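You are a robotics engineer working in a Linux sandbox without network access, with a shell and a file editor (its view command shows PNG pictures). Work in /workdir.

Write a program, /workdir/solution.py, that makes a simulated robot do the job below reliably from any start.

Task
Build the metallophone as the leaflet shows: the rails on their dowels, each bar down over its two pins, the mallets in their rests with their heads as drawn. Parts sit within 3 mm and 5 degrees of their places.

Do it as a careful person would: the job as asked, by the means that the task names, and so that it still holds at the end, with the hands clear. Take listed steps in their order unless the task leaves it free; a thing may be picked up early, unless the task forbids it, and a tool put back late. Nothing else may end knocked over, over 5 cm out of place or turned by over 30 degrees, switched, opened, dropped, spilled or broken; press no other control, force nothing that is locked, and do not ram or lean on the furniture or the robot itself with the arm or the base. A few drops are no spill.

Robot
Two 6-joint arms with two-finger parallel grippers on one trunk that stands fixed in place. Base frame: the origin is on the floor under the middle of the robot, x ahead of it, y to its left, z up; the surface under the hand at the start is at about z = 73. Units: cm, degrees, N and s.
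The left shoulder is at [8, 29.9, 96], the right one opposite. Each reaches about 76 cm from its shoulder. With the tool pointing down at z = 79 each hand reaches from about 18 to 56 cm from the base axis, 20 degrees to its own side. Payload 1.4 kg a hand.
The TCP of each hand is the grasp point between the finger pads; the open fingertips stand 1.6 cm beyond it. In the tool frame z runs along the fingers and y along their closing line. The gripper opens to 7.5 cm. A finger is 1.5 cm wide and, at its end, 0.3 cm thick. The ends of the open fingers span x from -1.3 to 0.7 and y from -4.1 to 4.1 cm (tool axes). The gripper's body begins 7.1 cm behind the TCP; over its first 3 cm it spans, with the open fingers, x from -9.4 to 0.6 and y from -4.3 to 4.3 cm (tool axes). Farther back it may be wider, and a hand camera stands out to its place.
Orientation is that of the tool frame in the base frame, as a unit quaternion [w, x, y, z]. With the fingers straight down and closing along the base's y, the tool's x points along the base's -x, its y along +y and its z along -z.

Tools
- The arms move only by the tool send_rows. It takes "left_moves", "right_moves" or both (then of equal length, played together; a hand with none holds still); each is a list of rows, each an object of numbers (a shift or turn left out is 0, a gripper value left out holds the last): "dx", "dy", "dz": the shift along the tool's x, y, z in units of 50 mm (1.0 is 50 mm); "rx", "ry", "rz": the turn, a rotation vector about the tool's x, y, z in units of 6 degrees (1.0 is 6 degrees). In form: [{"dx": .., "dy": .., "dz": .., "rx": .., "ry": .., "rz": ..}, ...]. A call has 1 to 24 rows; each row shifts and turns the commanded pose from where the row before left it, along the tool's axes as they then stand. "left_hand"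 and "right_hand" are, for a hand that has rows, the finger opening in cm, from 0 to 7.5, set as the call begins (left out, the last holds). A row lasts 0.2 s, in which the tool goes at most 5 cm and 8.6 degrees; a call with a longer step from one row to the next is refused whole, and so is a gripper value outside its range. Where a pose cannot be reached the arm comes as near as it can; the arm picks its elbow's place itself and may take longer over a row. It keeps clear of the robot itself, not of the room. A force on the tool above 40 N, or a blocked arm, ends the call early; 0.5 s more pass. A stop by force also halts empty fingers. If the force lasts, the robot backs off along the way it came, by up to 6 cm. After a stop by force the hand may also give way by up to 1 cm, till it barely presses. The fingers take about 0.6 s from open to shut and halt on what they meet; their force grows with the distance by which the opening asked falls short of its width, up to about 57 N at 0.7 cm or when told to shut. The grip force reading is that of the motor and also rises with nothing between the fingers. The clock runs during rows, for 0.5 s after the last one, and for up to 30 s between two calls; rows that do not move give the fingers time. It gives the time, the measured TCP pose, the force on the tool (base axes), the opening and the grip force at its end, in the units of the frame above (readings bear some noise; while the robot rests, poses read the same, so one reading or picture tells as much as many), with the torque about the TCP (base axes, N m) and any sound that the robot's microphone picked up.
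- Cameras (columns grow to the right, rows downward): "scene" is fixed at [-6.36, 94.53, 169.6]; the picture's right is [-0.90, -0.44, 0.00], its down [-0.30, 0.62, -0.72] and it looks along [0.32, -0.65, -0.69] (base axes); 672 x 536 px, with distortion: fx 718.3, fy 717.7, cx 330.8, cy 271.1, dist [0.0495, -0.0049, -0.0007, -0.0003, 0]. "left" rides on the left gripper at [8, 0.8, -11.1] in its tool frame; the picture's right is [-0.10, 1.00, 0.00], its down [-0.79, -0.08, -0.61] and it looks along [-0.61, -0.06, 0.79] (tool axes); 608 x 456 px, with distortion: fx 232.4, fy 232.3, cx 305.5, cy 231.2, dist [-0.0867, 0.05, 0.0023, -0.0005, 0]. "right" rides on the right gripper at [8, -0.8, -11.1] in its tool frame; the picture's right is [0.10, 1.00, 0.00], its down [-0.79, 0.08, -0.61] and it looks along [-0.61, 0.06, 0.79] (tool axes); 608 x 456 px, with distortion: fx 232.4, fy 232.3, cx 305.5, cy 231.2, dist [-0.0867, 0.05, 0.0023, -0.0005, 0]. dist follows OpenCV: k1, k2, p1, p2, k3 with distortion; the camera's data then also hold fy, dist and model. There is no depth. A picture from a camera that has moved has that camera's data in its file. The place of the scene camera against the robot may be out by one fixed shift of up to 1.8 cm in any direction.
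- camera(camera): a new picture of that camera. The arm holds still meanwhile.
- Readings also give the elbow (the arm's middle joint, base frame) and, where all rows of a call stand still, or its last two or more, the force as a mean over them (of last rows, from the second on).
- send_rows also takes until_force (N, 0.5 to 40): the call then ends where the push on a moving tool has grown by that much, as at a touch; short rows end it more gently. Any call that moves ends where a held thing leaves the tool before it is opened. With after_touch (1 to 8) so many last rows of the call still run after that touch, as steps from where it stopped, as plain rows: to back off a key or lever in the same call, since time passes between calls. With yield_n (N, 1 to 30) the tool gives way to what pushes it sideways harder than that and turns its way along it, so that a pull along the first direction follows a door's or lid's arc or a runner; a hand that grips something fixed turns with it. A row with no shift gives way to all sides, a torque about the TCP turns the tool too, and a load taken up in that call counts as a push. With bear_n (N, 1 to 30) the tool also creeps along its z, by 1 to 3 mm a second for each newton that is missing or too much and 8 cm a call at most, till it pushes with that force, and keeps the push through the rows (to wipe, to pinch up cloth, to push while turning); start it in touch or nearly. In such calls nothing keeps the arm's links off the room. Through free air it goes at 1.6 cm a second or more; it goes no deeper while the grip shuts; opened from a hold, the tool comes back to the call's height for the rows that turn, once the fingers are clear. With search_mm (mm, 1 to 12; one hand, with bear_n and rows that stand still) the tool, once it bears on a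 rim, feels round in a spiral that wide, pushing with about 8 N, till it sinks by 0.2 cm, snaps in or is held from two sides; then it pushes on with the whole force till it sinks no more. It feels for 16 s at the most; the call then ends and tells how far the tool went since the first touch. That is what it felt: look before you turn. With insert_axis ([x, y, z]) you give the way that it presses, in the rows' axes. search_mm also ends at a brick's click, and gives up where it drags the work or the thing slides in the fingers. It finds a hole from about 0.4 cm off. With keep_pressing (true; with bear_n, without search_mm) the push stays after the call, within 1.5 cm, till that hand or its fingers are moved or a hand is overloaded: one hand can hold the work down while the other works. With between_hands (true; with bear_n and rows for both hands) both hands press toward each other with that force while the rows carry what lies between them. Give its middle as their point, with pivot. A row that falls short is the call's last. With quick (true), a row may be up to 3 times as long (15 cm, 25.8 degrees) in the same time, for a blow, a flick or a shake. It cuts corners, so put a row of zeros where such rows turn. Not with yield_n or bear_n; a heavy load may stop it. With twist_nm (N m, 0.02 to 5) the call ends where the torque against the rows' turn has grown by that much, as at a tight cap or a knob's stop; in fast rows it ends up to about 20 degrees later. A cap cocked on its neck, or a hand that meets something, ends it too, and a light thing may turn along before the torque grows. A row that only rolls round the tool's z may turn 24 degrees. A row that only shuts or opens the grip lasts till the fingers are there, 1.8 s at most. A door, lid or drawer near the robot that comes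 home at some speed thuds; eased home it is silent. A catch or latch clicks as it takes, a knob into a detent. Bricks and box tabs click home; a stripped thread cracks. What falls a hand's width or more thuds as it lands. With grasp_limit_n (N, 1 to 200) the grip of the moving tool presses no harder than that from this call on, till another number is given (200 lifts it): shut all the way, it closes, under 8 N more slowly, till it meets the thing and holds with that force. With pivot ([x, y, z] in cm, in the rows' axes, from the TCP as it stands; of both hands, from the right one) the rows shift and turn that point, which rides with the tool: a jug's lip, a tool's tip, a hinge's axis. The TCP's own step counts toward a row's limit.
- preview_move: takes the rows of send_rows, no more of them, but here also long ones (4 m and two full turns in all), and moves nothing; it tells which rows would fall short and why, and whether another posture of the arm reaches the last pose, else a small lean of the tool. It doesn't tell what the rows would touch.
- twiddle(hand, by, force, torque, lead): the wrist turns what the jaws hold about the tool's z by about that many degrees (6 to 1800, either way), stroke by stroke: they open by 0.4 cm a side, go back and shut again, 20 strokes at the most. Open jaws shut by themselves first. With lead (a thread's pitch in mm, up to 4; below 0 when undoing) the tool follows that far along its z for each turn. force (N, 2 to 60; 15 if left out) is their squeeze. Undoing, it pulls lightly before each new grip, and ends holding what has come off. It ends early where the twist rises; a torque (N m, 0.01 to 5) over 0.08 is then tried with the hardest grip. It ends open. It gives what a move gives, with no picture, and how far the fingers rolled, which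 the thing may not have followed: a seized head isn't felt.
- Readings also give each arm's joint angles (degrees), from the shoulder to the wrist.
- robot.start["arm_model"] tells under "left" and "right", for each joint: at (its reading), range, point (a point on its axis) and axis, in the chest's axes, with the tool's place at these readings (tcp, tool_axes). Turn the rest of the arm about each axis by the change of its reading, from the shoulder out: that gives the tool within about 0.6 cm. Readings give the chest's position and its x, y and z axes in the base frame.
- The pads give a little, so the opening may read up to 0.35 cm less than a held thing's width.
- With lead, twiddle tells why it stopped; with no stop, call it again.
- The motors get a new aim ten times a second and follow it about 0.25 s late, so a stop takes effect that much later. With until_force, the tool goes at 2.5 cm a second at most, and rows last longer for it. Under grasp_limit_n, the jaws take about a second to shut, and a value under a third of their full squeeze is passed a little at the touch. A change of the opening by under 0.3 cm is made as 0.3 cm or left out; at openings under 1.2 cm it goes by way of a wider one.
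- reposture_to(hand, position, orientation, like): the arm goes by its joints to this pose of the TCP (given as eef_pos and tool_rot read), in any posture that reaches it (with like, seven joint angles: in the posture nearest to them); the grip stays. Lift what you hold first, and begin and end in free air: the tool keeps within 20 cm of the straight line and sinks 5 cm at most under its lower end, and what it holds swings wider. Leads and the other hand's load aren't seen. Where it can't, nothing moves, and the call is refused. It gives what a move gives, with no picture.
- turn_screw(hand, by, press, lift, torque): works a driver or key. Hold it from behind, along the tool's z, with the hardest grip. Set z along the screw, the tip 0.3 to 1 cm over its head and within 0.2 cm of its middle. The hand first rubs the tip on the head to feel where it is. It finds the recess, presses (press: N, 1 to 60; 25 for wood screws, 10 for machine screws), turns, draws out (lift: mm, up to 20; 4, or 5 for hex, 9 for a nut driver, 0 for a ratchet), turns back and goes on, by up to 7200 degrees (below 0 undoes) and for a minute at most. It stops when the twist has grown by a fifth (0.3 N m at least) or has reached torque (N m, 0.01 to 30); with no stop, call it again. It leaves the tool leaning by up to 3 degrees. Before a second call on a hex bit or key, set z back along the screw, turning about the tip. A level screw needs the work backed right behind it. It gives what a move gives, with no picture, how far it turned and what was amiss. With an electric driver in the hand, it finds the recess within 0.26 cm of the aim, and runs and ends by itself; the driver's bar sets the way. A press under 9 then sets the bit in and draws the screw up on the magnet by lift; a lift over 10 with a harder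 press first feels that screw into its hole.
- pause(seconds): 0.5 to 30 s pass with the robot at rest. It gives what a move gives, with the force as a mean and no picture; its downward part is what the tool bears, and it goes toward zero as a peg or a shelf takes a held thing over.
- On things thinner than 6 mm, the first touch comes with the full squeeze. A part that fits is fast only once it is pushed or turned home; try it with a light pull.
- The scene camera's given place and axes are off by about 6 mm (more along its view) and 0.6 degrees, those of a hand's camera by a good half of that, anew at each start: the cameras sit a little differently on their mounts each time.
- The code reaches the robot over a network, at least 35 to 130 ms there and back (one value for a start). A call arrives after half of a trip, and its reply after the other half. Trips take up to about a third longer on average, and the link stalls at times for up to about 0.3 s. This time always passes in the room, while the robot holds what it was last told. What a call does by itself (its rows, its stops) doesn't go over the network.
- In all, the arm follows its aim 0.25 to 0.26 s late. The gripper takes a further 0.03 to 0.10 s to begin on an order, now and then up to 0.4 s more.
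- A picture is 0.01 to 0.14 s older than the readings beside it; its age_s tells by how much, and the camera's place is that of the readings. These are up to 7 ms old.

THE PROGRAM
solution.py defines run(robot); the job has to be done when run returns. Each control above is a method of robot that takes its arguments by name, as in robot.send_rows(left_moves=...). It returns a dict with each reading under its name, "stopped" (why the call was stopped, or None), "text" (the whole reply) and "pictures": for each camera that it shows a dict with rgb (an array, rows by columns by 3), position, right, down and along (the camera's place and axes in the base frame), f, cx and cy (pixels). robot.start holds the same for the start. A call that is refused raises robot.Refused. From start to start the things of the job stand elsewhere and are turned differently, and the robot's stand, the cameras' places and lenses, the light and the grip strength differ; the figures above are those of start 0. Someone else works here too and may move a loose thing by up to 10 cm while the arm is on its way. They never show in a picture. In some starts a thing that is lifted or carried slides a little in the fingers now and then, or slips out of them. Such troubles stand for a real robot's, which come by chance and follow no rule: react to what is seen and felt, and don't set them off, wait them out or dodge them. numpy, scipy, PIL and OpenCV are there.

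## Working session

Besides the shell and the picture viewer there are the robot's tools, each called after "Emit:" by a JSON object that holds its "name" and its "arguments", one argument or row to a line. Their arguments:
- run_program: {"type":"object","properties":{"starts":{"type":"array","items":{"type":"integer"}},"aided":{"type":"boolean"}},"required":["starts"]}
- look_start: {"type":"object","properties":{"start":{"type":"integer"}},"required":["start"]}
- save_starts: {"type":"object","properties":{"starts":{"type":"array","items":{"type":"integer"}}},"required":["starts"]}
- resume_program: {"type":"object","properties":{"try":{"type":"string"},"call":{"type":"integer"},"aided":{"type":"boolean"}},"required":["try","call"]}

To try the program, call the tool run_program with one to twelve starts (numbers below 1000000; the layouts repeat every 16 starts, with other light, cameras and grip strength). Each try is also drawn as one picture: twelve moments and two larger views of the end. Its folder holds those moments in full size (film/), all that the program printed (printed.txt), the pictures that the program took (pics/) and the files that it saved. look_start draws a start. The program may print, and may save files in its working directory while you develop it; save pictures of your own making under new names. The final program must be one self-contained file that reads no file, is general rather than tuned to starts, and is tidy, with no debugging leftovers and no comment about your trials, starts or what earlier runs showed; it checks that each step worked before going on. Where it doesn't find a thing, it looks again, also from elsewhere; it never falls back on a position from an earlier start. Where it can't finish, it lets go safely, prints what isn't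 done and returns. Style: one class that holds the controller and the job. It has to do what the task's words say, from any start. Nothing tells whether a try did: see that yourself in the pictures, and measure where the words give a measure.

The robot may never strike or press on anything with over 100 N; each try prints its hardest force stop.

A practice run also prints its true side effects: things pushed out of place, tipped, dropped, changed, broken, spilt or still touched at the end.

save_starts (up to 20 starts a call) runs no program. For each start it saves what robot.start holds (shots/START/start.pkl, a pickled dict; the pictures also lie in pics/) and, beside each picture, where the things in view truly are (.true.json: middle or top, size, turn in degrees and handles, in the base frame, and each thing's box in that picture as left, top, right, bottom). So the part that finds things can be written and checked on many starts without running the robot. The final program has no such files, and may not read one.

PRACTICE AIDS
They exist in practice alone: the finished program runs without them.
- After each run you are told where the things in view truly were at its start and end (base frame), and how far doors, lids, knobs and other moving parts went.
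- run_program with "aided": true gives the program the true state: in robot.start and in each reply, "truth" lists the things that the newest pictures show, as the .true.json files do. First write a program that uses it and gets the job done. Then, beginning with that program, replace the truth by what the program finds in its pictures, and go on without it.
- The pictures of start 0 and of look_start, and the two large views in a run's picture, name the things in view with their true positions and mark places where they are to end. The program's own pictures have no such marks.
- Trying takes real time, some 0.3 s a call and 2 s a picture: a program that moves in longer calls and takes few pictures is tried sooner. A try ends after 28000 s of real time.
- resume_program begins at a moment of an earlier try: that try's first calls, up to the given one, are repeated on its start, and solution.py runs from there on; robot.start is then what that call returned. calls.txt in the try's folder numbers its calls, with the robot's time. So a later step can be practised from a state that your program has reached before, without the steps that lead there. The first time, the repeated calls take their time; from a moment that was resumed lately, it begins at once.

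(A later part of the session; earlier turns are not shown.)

Emit:
{"name": "run_program", "arguments": {
  "starts": [111,98,99,101,105,110]
}}

```text
start 111: the program ran to its end; ended at 679 s after 373 calls; force stops 0; side effects: none; picture: runs/029_start111/film.png
truly, at the start (base frame, cm): pin rail middle [23.7, -1.0, 75.3], turned -90.0 degrees; pin rail middle [18.5, -1.0, 75.3], turned -90.0 degrees; tone bar middle [34.4, -29.5, 75.3], turned 0.0 degrees; tone bar middle [39.8, 27.5, 75.3], turned 0.0 degrees; tone bar middle [45.2, -29.5, 75.3], turned 0.0 degrees; tone bar middle [29.0, 27.5, 75.3], turned 0.0 degrees; tone bar middle [29.0, -29.5, 75.3], turned 0.0 degrees; tone bar middle [45.2, 27.5, 75.3], turned 0.0 degrees; tone bar middle [39.8, -29.5, 75.3], turned 0.0 degrees; tone bar middle [34.4, 27.5, 75.3], turned 0.0 degrees; lesson mallet middle [20.4, 27.0, 75.4], turned 90.0 degrees; lesson mallet middle [20.4, -29.0, 75.4], turned -90.0 degrees; metallophone sound box middle [37.3, -1.0, 76.2], turned -90.0 degrees; metallophone work board middle [31.5, -1.0, 74.4], turned -90.0 degrees; metallophone leaflet middle [64.1, -11.0, 86.3], turned -96.0 degrees; orange record cloth middle [47.8, 51.3, 75.0], its own corners [[46.5, 50.5, 73.1], [40.5, 44.0, 73.6], [54.5, 45.0, 73.1], [52.0, 58.8, 73.1]], 29% lying open
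truly, at the end (base frame, cm): pin rail middle [43.7, -1.0, 78.7], turned -92.0 degrees; pin rail middle [37.3, -0.9, 78.7], turned -88.0 degrees; tone bar middle [40.4, 12.5, 79.1], turned -90.0 degrees; tone bar middle [40.6, 8.6, 79.1], turned -90.0 degrees; tone bar middle [40.4, 4.8, 79.1], turned -90.0 degrees; tone bar middle [40.6, 1.0, 79.1], turned -90.0 degrees; tone bar middle [40.5, -2.8, 79.1], turned -90.0 degrees; tone bar middle [40.5, -6.8, 79.1], turned -90.0 degrees; tone bar middle [40.5, -10.5, 79.1], turned -90.0 degrees; tone bar middle [40.6, -14.4, 79.1], turned -90.0 degrees; lesson mallet middle [32.3, -0.9, 76.2], turned 90.0 degrees; lesson mallet middle [29.5, -0.9, 76.2], turned -90.0 degrees; orange record cloth middle [47.8, 51.3, 75.0], its own corners [[46.5, 50.5, 73.1], [40.5, 44.0, 73.6], [54.5, 45.0, 73.1], [52.0, 58.8, 73.1]], 29% lying open; yellow choir t-shirt middle [48.0, -55.4, 76.3], its own corners (two of the hem, then the upper outer ends) [[41.4, -55.7, 73.1], [47.0, -55.9, 73.1], [50.8, -65.3, 73.1], [42.2, -47.6, 73.6]], the middle of its top edge [56.2, -56.0, 73.2], 20% lying open
 review teal bar True 0.86/53 [-0.3  0.8 -0. ] | 0.83/112 [-0.4  0.7 -0. ] | 0.84/120 [-0.6  0.8  0. ] | 0.86/59 [-0.3  0.9  0. ]
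372  671 review blue bar True 0.86/55 [ 0.4 -0.5  0. ] | 0.84/20 [ 0.7 -0.4  0. ] | 0.82/42 [-0.1 -0.5  0. ] | 0.86/110 [ 0.4 -0.4  0. ]
372  671 review purple bar True 0.85/53 [-0.3  0.3 -0. ] | 0.68/22 [ 0.1  0.2 -0. ] | 0.79/34 [-0.9  0.1 -0. ] | 0.86/105 [-0.2  0.3 -0. ]
372  671 review pink bar True 0.76/72 [0.9 0.3 0.5] | 0.84/47 [ 1.3 -0.2  0. ] | 0.82/54 [ 0.7 -0.2  0. ] | 0.87/43 [1.1 0.1 0. ]
372  671 review mallet True 0.79/87 [-0.8  0.7 -1.2  0.7 -0.5 -0.7] | 0.82/91 [-0.5  0.7 -0.2  0.7 -0.3 -0.1] | 0.84/87 [-0.3  0.6 -0.   0.6 -0.2 -0. ] | 0.81/90 [-0.7  0.9 -0.8  0.9 -0.4 -0.4]
372  671 review mallet True 0.81/90 [ 0.4  0.9 -0.2  0.9  0.2 -0.1] | 0.83/91 [0.4 1.2 0.2 1.2 0.2 0.1] | 0.83/89 [0.8 1.  0.6 1.  0.5 0.3] | 0.83/91 [0.5 0.9 0.3 0.9 0.3 0.2]
The metallophone is built.
                                                                                                                                                                                                                                                                                                                                                                                                                                                                                                                                                                                                                                                                                                                                                                                                                                                                                                                                                                                                                                                                                                                                                                                                                                                                                                                                                                                                                                                                                                                                                            
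BRIEF {'ROUTE': 13, 'STOP': 2}
calls 373 pictures 144 clock 679.0

start 98: the program ran to its end; ended at 1021 s after 509 calls; force stops 0; side effects: none; picture: runs/029_start98/film.png
truly, at the start (base frame, cm): pin rail middle [43.7, 4.0, 75.3], turned -90.0 degrees; pin rail middle [38.5, 4.0, 75.3], turned -90.0 degrees; tone bar middle [54.4, -24.5, 75.3], turned 0.0 degrees; tone bar middle [59.8, 32.5, 75.3], turned 0.0 degrees; tone bar middle [65.2, -24.5, 75.3], turned 0.0 degrees; tone bar middle [49.0, 32.5, 75.3], turned 0.0 degrees; tone bar middle [49.0, -24.5, 75.3], turned 0.0 degrees; tone bar middle [65.2, 32.5, 75.3], turned 0.0 degrees; tone bar middle [59.8, -24.5, 75.3], turned 0.0 degrees; tone bar middle [54.4, 32.5, 75.3], turned 0.0 degrees; lesson mallet middle [40.4, 32.0, 75.4], turned 90.0 degrees; lesson mallet middle [40.4, -24.0, 75.4], turned -90.0 degrees; workbench lamp switch middle [30.8, -65.2, 63.3], turned to 7.0 degrees (shut -7.0, open 7.0); yellow choir t-shirt middle [68.0, -50.4, 76.3], its own corners (two of the hem, then the upper outer ends) [[61.4, -50.7, 73.1], [67.0, -50.9, 73.1], [70.8, -60.3, 73.1], [62.2, -42.6, 73.6]], the middle of its top edge [76.2, -51.0, 73.2], 20% lying open
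truly, at the end (base frame, cm): pin rail middle [57.4, 4.0, 78.7], turned -88.0 degrees; pin rail middle [63.7, 4.0, 78.7], turned -93.0 degrees; tone bar middle [60.6, 17.5, 79.1], turned -90.0 degrees; tone bar middle [60.6, 13.7, 79.1], turned -90.0 degrees; tone bar middle [60.6, 9.9, 79.1], turned -90.0 degrees; tone bar middle [60.6, 6.0, 79.1], turned -90.0 degrees; tone bar middle [60.4, 2.1, 79.1], turned -90.0 degrees; tone bar middle [60.6, -1.6, 79.1], turned -90.0 degrees; tone bar middle [60.5, -5.6, 79.1], turned -90.0 degrees; tone bar middle [60.5, -9.4, 79.1], turned -90.0 degrees; lesson mallet middle [52.4, 4.1, 76.2], turned 90.0 degrees; lesson mallet middle [49.6, 4.2, 76.2], turned -90.0 degrees; workbench lamp switch middle [30.8, -65.2, 63.3], turned to 7.0 degrees (shut -7.0, open 7.0)
truly, parts that move: workbench lamp switch turns from -7 (shut) to 7 (open) degrees: 7 at the start, 7 to 7 on the way, 7 at the end
.7 0.5 0. ]
508 1012 review teal bar True 0.84/65 [-1.1  0.  -0.5] | 0.82/120 [-1.4  0.2 -0. ] | 0.82/120 [-1.2  0.2 -0. ] | 0.86/69 [-1.5  0.2 -0. ]
508 1012 review blue bar True 0.78/69 [ 0.3  0.8 -0. ] | 0.82/61 [0.4 0.7 0. ] | 0.81/61 [0.3 0.6 0. ] | 0.84/72 [0.5 0.7 0. ]
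508 1012 review purple bar True 0.80/87 [-0.2  0.   0. ] | 0.75/25 [-0.2 -0.1  0. ] | 0.74/25 [-0.3 -0.3  0. ] | 0.85/112 [-0.2 -0.1  0. ]
508 1012 review pink bar True 0.78/79 [-0.2  0.5 -0. ] | 0.86/42 [-0.4  0.   0. ] | 0.84/44 [-0.2 -0.   0. ] | 0.82/57 [-0.1  0.1  0. ]
508 1012 review mallet True 0.85/94 [0.9 1.1 0.8 1.1 0.  0. ] | 0.83/89 [1.5 1.4 1.5 1.4 0.  0. ] | 0.83/88 [1.5 1.1 1.5 1.1 0.  0. ] | 0.83/92 [1.1 1.5 1.2 1.5 0.  0. ]
508 1012 review mallet True 0.83/92 [0.1 1.3 0.3 1.3 0.  0. ] | 0.83/87 [0.4 1.3 0.8 1.3 0.  0. ] | 0.83/86 [0.4 1.3 0.7 1.3 0.  0. ] | 0.84/93 [0.3 1.5 0.4 1.5 0.  0. ]
The metallophone is built.
                                                                                                                                                                                                                                                                                                                                                                                                                                                                                                                                                                                                                                                                                                                                                                                                                                                                                                                                                                                                                                                                                                                                                                                                                                                                                                                                                                                                                                                                                                                                                            
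BRIEF {'ROUTE': 18, 'CIRCLE': 1, 'STOP': 8}
calls 509 pictures 192 clock 1021.3

start 99: the program ran to its end; ended at 939 s after 466 calls; force stops 0; side effects: none; picture: runs/029_start99/film.png
truly, at the start (base frame, cm): pin rail middle [38.7, 9.0, 75.3], turned -90.0 degrees; pin rail middle [33.5, 9.0, 75.3], turned -90.0 degrees; tone bar middle [49.4, -19.5, 75.3], turned 0.0 degrees; tone bar middle [54.8, 37.5, 75.3], turned 0.0 degrees; tone bar middle [60.2, -19.5, 75.3], turned 0.0 degrees; tone bar middle [44.0, 37.5, 75.3], turned 0.0 degrees; tone bar middle [44.0, -19.5, 75.3], turned 0.0 degrees; tone bar middle [60.2, 37.5, 75.3], turned 0.0 degrees; tone bar middle [54.8, -19.5, 75.3], turned 0.0 degrees; tone bar middle [49.4, 37.5, 75.3], turned 0.0 degrees; lesson mallet middle [35.4, 37.0, 75.4], turned 90.0 degrees; lesson mallet middle [35.4, -19.0, 75.4], turned -90.0 degrees; metallophone work board middle [46.5, 9.0, 74.4], turned -90.0 degrees; metallophone sound box middle [52.3, 9.0, 76.2], turned -90.0 degrees
truly, at the end (base frame, cm): pin rail middle [58.6, 9.0, 78.7], turned -92.0 degrees; pin rail middle [52.3, 9.0, 78.7], turned -88.0 degrees; tone bar middle [55.5, 22.5, 79.1], turned -90.0 degrees; tone bar middle [55.5, 18.7, 79.1], turned -90.0 degrees; tone bar middle [55.5, 14.9, 79.1], turned -90.0 degrees; tone bar middle [55.6, 11.1, 79.1], turned -90.0 degrees; tone bar middle [55.5, 7.2, 79.1], turned -89.0 degrees; tone bar middle [55.6, 3.4, 79.1], turned -90.0 degrees; tone bar middle [55.5, -0.5, 79.1], turned -90.0 degrees; tone bar middle [55.6, -4.3, 79.1], turned -90.0 degrees; lesson mallet middle [47.4, 9.0, 76.2], turned 90.0 degrees; lesson mallet middle [44.6, 9.2, 76.2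], turned -90.0 degrees; workbench lamp switch middle [25.8, -60.2, 63.3], turned to 7.0 degrees (shut -7.0, open 7.0); yellow choir t-shirt middle [63.0, -45.4, 76.3], its own corners (two of the hem, then the upper outer ends) [[56.4, -45.7, 73.1], [62.0, -45.9, 73.1], [65.8, -55.3, 73.1], [57.2, -37.6, 73.6]], the middle of its top edge [71.2, -46.0, 73.2], 20% lying open; metallophone work board middle [46.5, 9.0, 74.4], turned -90.0 degrees
truly, parts that move: workbench lamp switch turns from -7 (shut) to 7 (open) degrees: 7 at the start, 7 to 7 on the way, 7 at the end
 0.6 -0. ] | 0.78/61 [-0.8  0.7  0. ]
465  929 review blue bar True 0.82/54 [ 0.2  0.4 -0. ] | 0.78/59 [-0.1  0.6  0. ] | 0.83/62 [-0.2  0.5  0. ] | 0.79/112 [0.1 0.7 0. ]
465  929 review purple bar True 0.84/81 [-0.3  0.1 -0. ] | 0.67/27 [-0.6  0.1 -0. ] | 0.83/32 [-0.9  0.1 -0. ] | 0.79/105 [-0.6  0.1  0. ]
465  929 review pink bar True 0.85/83 [ 0.6  0.9 -0.1] | 0.79/33 [ 0.2  0.5 -0. ] | 0.84/32 [ 0.2  0.4 -0. ] | 0.80/56 [0.4 0.8 0. ]
465  929 review mallet True 0.83/92 [0.7 1.6 0.6 1.6 0.1 0.1] | 0.85/93 [0.7 1.3 0.8 1.3 0.1 0.1] | 0.84/93 [1.1 1.5 1.  1.5 0.2 0.2] | 0.85/57 [0.8 1.7 0.7 1.7 0.1 0.1]
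465  929 review mallet True 0.86/95 [0.4 0.3 0.7 0.3 0.  0. ] | 0.83/92 [0.8 0.5 1.1 0.5 0.  0. ] | 0.83/89 [1.  0.4 2.  0.4 0.  0. ] | 0.84/92 [0.6 0.7 1.  0.7 0.  0. ]
The metallophone is built.
                                                                                                                                                                                                                                                                                                                                                                                                                                                                                                                                                                                                                                                                                                                                                                                                                                                                                                                                                                                                                                                                                                                                                                                                                                                                                                                                                                                                                                                                                                                                                            
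BRIEF {'ROUTE': 18, 'CIRCLE': 2, 'LOWER FAILED': 1, 'STOP': 7, 'FIND': 3, 'PICK FAILED': 2, '!!': 1, 'TRAVEL FAILED': 1, 'SEAT FAILED': 1, 'DROPPED': 1}
calls 466 pictures 176 clock 938.8

start 101: the program ran to its end; ended at 740 s after 387 calls; force stops 0; side effects: none; picture: runs/029_start101/film.png
truly, at the start (base frame, cm): pin rail middle [38.7, -11.0, 75.3], turned -90.0 degrees; pin rail middle [33.5, -11.0, 75.3], turned -90.0 degrees; tone bar middle [49.4, -39.5, 75.3], turned 0.0 degrees; tone bar middle [54.8, 17.5, 75.3], turned 0.0 degrees; tone bar middle [60.2, -39.5, 75.3], turned 0.0 degrees; tone bar middle [44.0, 17.5, 75.3], turned 0.0 degrees; tone bar middle [44.0, -39.5, 75.3], turned 0.0 degrees; tone bar middle [60.2, 17.5, 75.3], turned 0.0 degrees; tone bar middle [54.8, -39.5, 75.3], turned 0.0 degrees; tone bar middle [49.4, 17.5, 75.3], turned 0.0 degrees; lesson mallet middle [35.4, 17.0, 75.4], turned 90.0 degrees; lesson mallet middle [35.4, -39.0, 75.4], turned -90.0 degrees; orange record cloth middle [62.8, 41.3, 75.0], its own corners [[61.5, 40.5, 73.1], [55.5, 34.0, 73.6], [69.5, 35.0, 73.1], [67.0, 48.8, 73.1]], 29% lying open
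truly, at the end (base frame, cm): pin rail middle [58.6, -11.0, 78.7], turned -92.0 degrees; pin rail middle [52.3, -11.0, 78.7], turned -88.0 degrees; tone bar middle [55.4, 2.5, 79.1], turned -90.0 degrees; tone bar middle [55.5, -1.3, 79.1], turned -90.0 degrees; tone bar middle [55.5, -5.1, 79.1], turned -90.0 degrees; tone bar middle [55.5, -8.9, 79.1], turned -90.0 degrees; tone bar middle [55.5, -12.8, 79.1], turned -90.0 degrees; tone bar middle [55.5, -16.6, 79.1], turned -90.0 degrees; tone bar middle [55.5, -20.5, 79.1], turned -90.0 degrees; tone bar middle [55.4, -24.3, 79.1], turned -90.0 degrees; lesson mallet middle [47.4, -11.0, 76.2], turned 90.0 degrees; lesson mallet middle [44.6, -11.0, 76.2], turned -90.0 degrees; metallophone work board middle [46.5, -11.0, 74.4], turned -90.0 degrees; orange record cloth middle [62.8, 41.3, 75.0], its own corners [[61.5, 40.5, 73.1], [55.5, 34.0, 73.6], [69.5, 35.0, 73.1], [67.0, 48.8, 73.1]], 29% lying open
iew teal bar True 0.78/61 [-0.2  1.  -0. ] | 0.80/117 [-0.4  0.8  0. ] | 0.84/124 [-0.3  0.7  0. ] | 0.86/59 [0.3 0.9 0. ]
386  732 review blue bar True 0.84/66 [ 0.1  1.3 -0. ] | 0.74/37 [0.1 0.7 0. ] | 0.82/47 [0.2 0.9 0. ] | 0.85/108 [0.7 1.1 0. ]
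386  732 review purple bar True 0.84/83 [ 0.6  1.1 -0. ] | 0.64/30 [0.5 0.5 0. ] | 0.84/34 [0.5 0.6 0. ] | 0.82/101 [0.9 0.7 0. ]
386  732 review pink bar True 0.85/74 [ 0.1  0.5 -0.7] | 0.84/57 [-0.3  0.7 -0. ] | 0.84/54 [-0.6  0.5 -0. ] | 0.85/49 [ 0.2  0.9 -0. ]
386  732 review mallet True 0.85/94 [ 0.9 -0.2  0.7 -0.2  0.2  0.1] | 0.84/93 [0.9 0.1 1.  0.1 0.2 0.2] | 0.84/90 [ 1.2 -0.   1.6 -0.   0.2  0.3] | 0.85/94 [ 0.8 -0.   0.7 -0.   0.2  0.1]
386  732 review mallet True 0.85/55 [-0.3  0.3  0.5  0.3 -0.   0. ] | 0.85/93 [-0.2 -0.   0.7 -0.   0.   0. ] | 0.84/90 [0.1 0.1 1.  0.1 0.  0. ] | 0.85/94 [-0.2  0.3  0.5  0.3  0.   0. ]
The metallophone is built.
                                                                                                                                                                                                                                                                                                                                                                                                                                                                                                                                                                                                                                                                                                                                                                                                                                                                                                                                                                                                                                                                                                                                                                                                                                                                                                                                                                                                                                                                                                                                                            
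BRIEF {'ROUTE': 14, 'STOP': 4, 'CIRCLE': 1}
calls 387 pictures 147 clock 740.0

start 105: the program ran to its end; ended at 747 s after 375 calls; force stops 0; side effects: none; picture: runs/029_start105/film.png
truly, at the start (base frame, cm): pin rail middle [33.7, -6.0, 75.3], turned -90.0 degrees; pin rail middle [28.5, -6.0, 75.3], turned -90.0 degrees; tone bar middle [44.4, -34.5, 75.3], turned 0.0 degrees; tone bar middle [49.8, 22.5, 75.3], turned 0.0 degrees; tone bar middle [55.2, -34.5, 75.3], turned 0.0 degrees; tone bar middle [39.0, 22.5, 75.3], turned 0.0 degrees; tone bar middle [39.0, -34.5, 75.3], turned 0.0 degrees; tone bar middle [55.2, 22.5, 75.3], turned 0.0 degrees; tone bar middle [49.8, -34.5, 75.3], turned 0.0 degrees; tone bar middle [44.4, 22.5, 75.3], turned 0.0 degrees; lesson mallet middle [30.4, 22.0, 75.4], turned 90.0 degrees; lesson mallet middle [30.4, -34.0, 75.4], turned -90.0 degrees; metallophone work board middle [41.5, -6.0, 74.4], turned -90.0 degrees; metallophone sound box middle [47.3, -6.0, 76.2], turned -90.0 degrees; metallophone leaflet middle [70.7, -15.1, 86.3], turned -91.0 degrees
truly, at the end (base frame, cm): pin rail middle [53.7, -5.9, 78.7], turned -92.0 degrees; pin rail middle [47.3, -5.9, 78.7], turned -88.0 degrees; tone bar middle [50.4, 7.5, 79.1], turned -90.0 degrees; tone bar middle [50.5, 3.7, 79.1], turned -90.0 degrees; tone bar middle [50.5, -0.1, 79.1], turned -90.0 degrees; tone bar middle [50.5, -4.0, 79.1], turned -90.0 degrees; tone bar middle [50.4, -7.8, 79.1], turned -90.0 degrees; tone bar middle [50.5, -11.6, 79.1], turned -90.0 degrees; tone bar middle [50.4, -15.5, 79.1], turned -90.0 degrees; tone bar middle [50.4, -19.4, 79.1], turned -90.0 degrees; lesson mallet middle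 [42.4, -5.9, 76.2], turned 90.0 degrees; lesson mallet middle [39.5, -5.9, 76.2], turned -90.0 degrees; orange record cloth middle [57.8, 46.3, 75.0], its own corners [[56.5, 45.5, 73.1], [50.5, 39.0, 73.6], [64.5, 40.0, 73.1], [62.0, 53.8, 73.1]], 29% lying open; yellow choir t-shirt middle [58.0, -60.4, 76.3], its own corners (two of the hem, then the upper outer ends) [[51.4, -60.7, 73.1], [57.0, -60.9, 73.1], [60.8, -70.3, 73.1], [52.2, -52.6, 73.6]], the middle of its top edge [66.2, -61.0, 73.2], 20% lying open; metallophone work board middle [41.5, -6.0, 74.4], turned -90.0 degrees
  0.6 -0. ] | 0.84/121 [-0.3  0.6  0. ] | 0.86/57 [0.4 0.6 0. ]
374  738 review blue bar True 0.80/66 [-0.4  0.8 -0. ] | 0.78/46 [-0.1  0.4  0. ] | 0.84/56 [0.  0.6 0. ] | 0.84/109 [0.3 0.7 0. ]
374  738 review purple bar True 0.81/84 [-1.2  0.7 -0. ] | 0.73/37 [-1.3  0.4 -0. ] | 0.80/37 [-0.9  0.2 -0. ] | 0.83/103 [-0.6  0.5 -0. ]
374  738 review pink bar True 0.71/69 [-0.6  0.5 -0. ] | 0.80/50 [-0.1  0.  -0. ] | 0.83/55 [-0.3 -0.1  0. ] | 0.85/50 [-0.3  0.1 -0. ]
374  738 review mallet True 0.85/94 [0.8 0.8 0.4 0.8 0.  0. ] | 0.84/92 [1.1 1.  0.5 1.  0.  0. ] | 0.84/88 [1.6 0.9 1.4 0.9 0.  0. ] | 0.85/94 [0.8 0.9 0.4 0.9 0.  0. ]
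374  738 review mallet True 0.82/91 [-0.7  1.1 -0.5  1.1 -0.  -0. ] | 0.83/87 [-0.5  0.9 -0.4  0.9 -0.  -0. ] | 0.84/87 [-0.2  0.9  0.1  0.9  0.   0. ] | 0.84/93 [-0.6  1.2 -0.4  1.2  0.   0. ]
The metallophone is built.
                                                                                                                                                                                                                                                                                                                                                                                                                                                                                                                                                                                                                                                                                                                                                                                                                                                                                                                                                                                                                                                                                                                                                                                                                                                                                                                                                                                                                                                                                                                                                            
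BRIEF {'ROUTE': 14, '!!': 1, 'TRAVEL FAILED': 1, 'SEAT FAILED': 1, 'DROPPED': 1, 'FIND': 1, 'STOP': 2}
calls 375 pictures 142 clock 746.5

start 110: the program ran to its end; ended at 702 s after 369 calls; force stops 0; side effects: none; picture: runs/029_start110/film.png
truly, at the start (base frame, cm): pin rail middle [33.7, 4.0, 75.3], turned -90.0 degrees; pin rail middle [28.5, 4.0, 75.3], turned -90.0 degrees; tone bar middle [44.4, -24.5, 75.3], turned 0.0 degrees; tone bar middle [49.8, 32.5, 75.3], turned 0.0 degrees; tone bar middle [55.2, -24.5, 75.3], turned 0.0 degrees; tone bar middle [39.0, 32.5, 75.3], turned 0.0 degrees; tone bar middle [39.0, -24.5, 75.3], turned 0.0 degrees; tone bar middle [55.2, 32.5, 75.3], turned 0.0 degrees; tone bar middle [49.8, -24.5, 75.3], turned 0.0 degrees; tone bar middle [44.4, 32.5, 75.3], turned 0.0 degrees; lesson mallet middle [30.4, 32.0, 75.4], turned 90.0 degrees; lesson mallet middle [30.4, -24.0, 75.4], turned -90.0 degrees; metallophone work board middle [41.5, 4.0, 74.4], turned -90.0 degrees; metallophone sound box middle [47.3, 4.0, 76.2], turned -90.0 degrees; orange record cloth middle [57.8, 56.3, 75.0], its own corners [[56.5, 55.5, 73.1], [50.5, 49.1, 73.6], [64.5, 50.0, 73.1], [62.0, 63.8, 73.1]], 29% lying open
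truly, at the end (base frame, cm): pin rail middle [53.7, 4.1, 78.7], turned -92.0 degrees; pin rail middle [47.3, 4.1, 78.7], turned -88.0 degrees; tone bar middle [50.5, 17.5, 79.1], turned -90.0 degrees; tone bar middle [50.5, 13.7, 79.1], turned -90.0 degrees; tone bar middle [50.6, 9.9, 79.1], turned -90.0 degrees; tone bar middle [50.6, 6.0, 79.1], turned -90.0 degrees; tone bar middle [50.5, 2.3, 79.1], turned -90.0 degrees; tone bar middle [50.6, -1.6, 79.1], turned -89.0 degrees; tone bar middle [50.5, -5.5, 79.1], turned -90.0 degrees; tone bar middle [50.6, -9.4, 79.1], turned -89.0 degrees; lesson mallet middle [42.4, 4.1, 76.2], turned 90.0 degrees; lesson mallet middle [39.6, 4.0, 76.2], turned -90.0 degrees; yellow choir t-shirt middle [58.0, -50.4, 76.3], its own corners (two of the hem, then the upper outer ends) [[51.4, -50.7, 73.1], [57.1, -50.9, 73.1], [60.8, -60.2, 73.1], [52.3, -42.6, 73.6]], the middle of its top edge [66.2, -51.0, 73.2], 20% lying open; orange record cloth middle [57.8, 56.3, 75.0], its own corners [[56.5, 55.5, 73.1], [50.5, 49.1, 73.6], [64.5, 50.0, 73.1], [62.0, 63.8, 73.1]], 29% lying open; workbench lamp switch middle [20.8, -65.2, 63.3], turned to 7.0 degrees (shut -7.0, open 7.0)
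truly, parts that move: workbench lamp switch turns from -7 (shut) to 7 (open) degrees: 7 at the start, 7 to 7 on the way, 7 at the end
61 [0.8 0.5 0. ]
368  693 review teal bar True 0.84/51 [-0.1  0.8 -0. ] | 0.79/116 [-0.5  1.1  0. ] | 0.84/122 [-0.2  1.   0. ] | 0.75/61 [-0.2  1.1  0. ]
368  693 review blue bar True 0.83/53 [ 1.   0.8 -0. ] | 0.77/61 [0.5 0.9 0. ] | 0.82/60 [0.7 0.9 0. ] | 0.79/68 [0.9 1.1 0. ]
368  693 review purple bar True 0.84/76 [ 0.2  0.4 -0. ] | 0.69/29 [-0.2  0.3  0. ] | 0.74/28 [-0.2  0.3 -0. ] | 0.81/109 [0.  0.7 0. ]
368  693 review pink bar True 0.77/82 [0.6 0.3 0. ] | 0.81/33 [ 0.4 -0.2  0. ] | 0.80/36 [ 0.4 -0.1  0. ] | 0.80/56 [0.7 0.1 0. ]
368  693 review mallet True 0.85/93 [0.5 0.5 0.3 0.5 0.  0. ] | 0.83/92 [0.7 0.6 0.7 0.6 0.  0. ] | 0.82/87 [1.3 0.5 1.5 0.5 0.  0. ] | 0.84/93 [0.5 0.7 0.6 0.7 0.  0. ]
368  693 review mallet True 0.82/90 [ 0.6  0.   1.3  0.  -0.   0. ] | 0.82/91 [ 0.5 -0.1  0.8 -0.1  0.   0. ] | 0.83/92 [ 1.  -0.1  1.3 -0.1  0.   0. ] | 0.84/93 [0.5 0.2 0.6 0.2 0.  0. ]
The metallophone is built.
                                                                                                                                                                                                                                                                                                                                                                                                                                                                                                                                                                                                                                                                                                                                                                                                                                                                                                                                                                                                                                                                                                                                                                                                                                                                                                                                                                                   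                                                                                                                                                                         
BRIEF {'ROUTE': 13, 'STOP': 2}
calls 369 pictures 141 clock 702.5
```

```bash
cd /workdir && for s in 99 105; do echo == $s; grep -nE "DROPP|FAIL|CIRCLE|FIND|ABAN|HANDED|!!|NONE|failed|MOVED|DRAG" runs/029_start$s/printed.txt | cut -c1-220; done
```

```text
== 99
42: 64  134   CIRCLE
44: 66  139   LOWER FAILED
93:157  317 FIND yellow bar [ 13.64 -28.49   1.2 ]
97:162  331  PICK FAILED 7.5
108:185  384 FIND yellow bar [-11.64  -4.16  -0.  ]
113:194  406  PICK FAILED 7.5
155:269  542   CIRCLE
180:   !! 317 stopped in row 5 (right hand): the held thing left the tool; the commanded pose is now the measured one clock: 629.7 left_eef_pos: [25.8, 39.08, 98.2] left_tool_rot: [0.067, -0.018, 0.998, -0.005] left_ft_f
181:317  630   TRAVEL FAILED [ 8.39 -9.45  9.62]
182:317  630  SEAT FAILED
183:317  630 DROPPED 0.0
184:319  633 FIND purple bar [  7.53 -28.4    9.01]
274:BRIEF {'ROUTE': 18, 'CIRCLE': 2, 'LOWER FAILED': 1, 'STOP': 7, 'FIND': 3, 'PICK FAILED': 2, '!!': 1, 'TRAVEL FAILED': 1, 'SEAT FAILED': 1, 'DROPPED': 1}
== 105
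34:   !! 50 stopped in row 7 (right hand): the held thing left the tool; the commanded pose is now the measured one clock: 110.7 left_eef_pos: [26.2, 41.77, 97.85] left_tool_rot: [0.121, -0.001, 0.993, 0.009] left_ft_for
35: 50  111   TRAVEL FAILED [ 6.27 -3.83  9.93]
36: 50  111  SEAT FAILED
37: 50  111 DROPPED 0.0
38: 52  114 FIND rail [-5.79 -0.06  4.92]
222:BRIEF {'ROUTE': 14, '!!': 1, 'TRAVEL FAILED': 1, 'SEAT FAILED': 1, 'DROPPED': 1, 'FIND': 1, 'STOP': 2}
```

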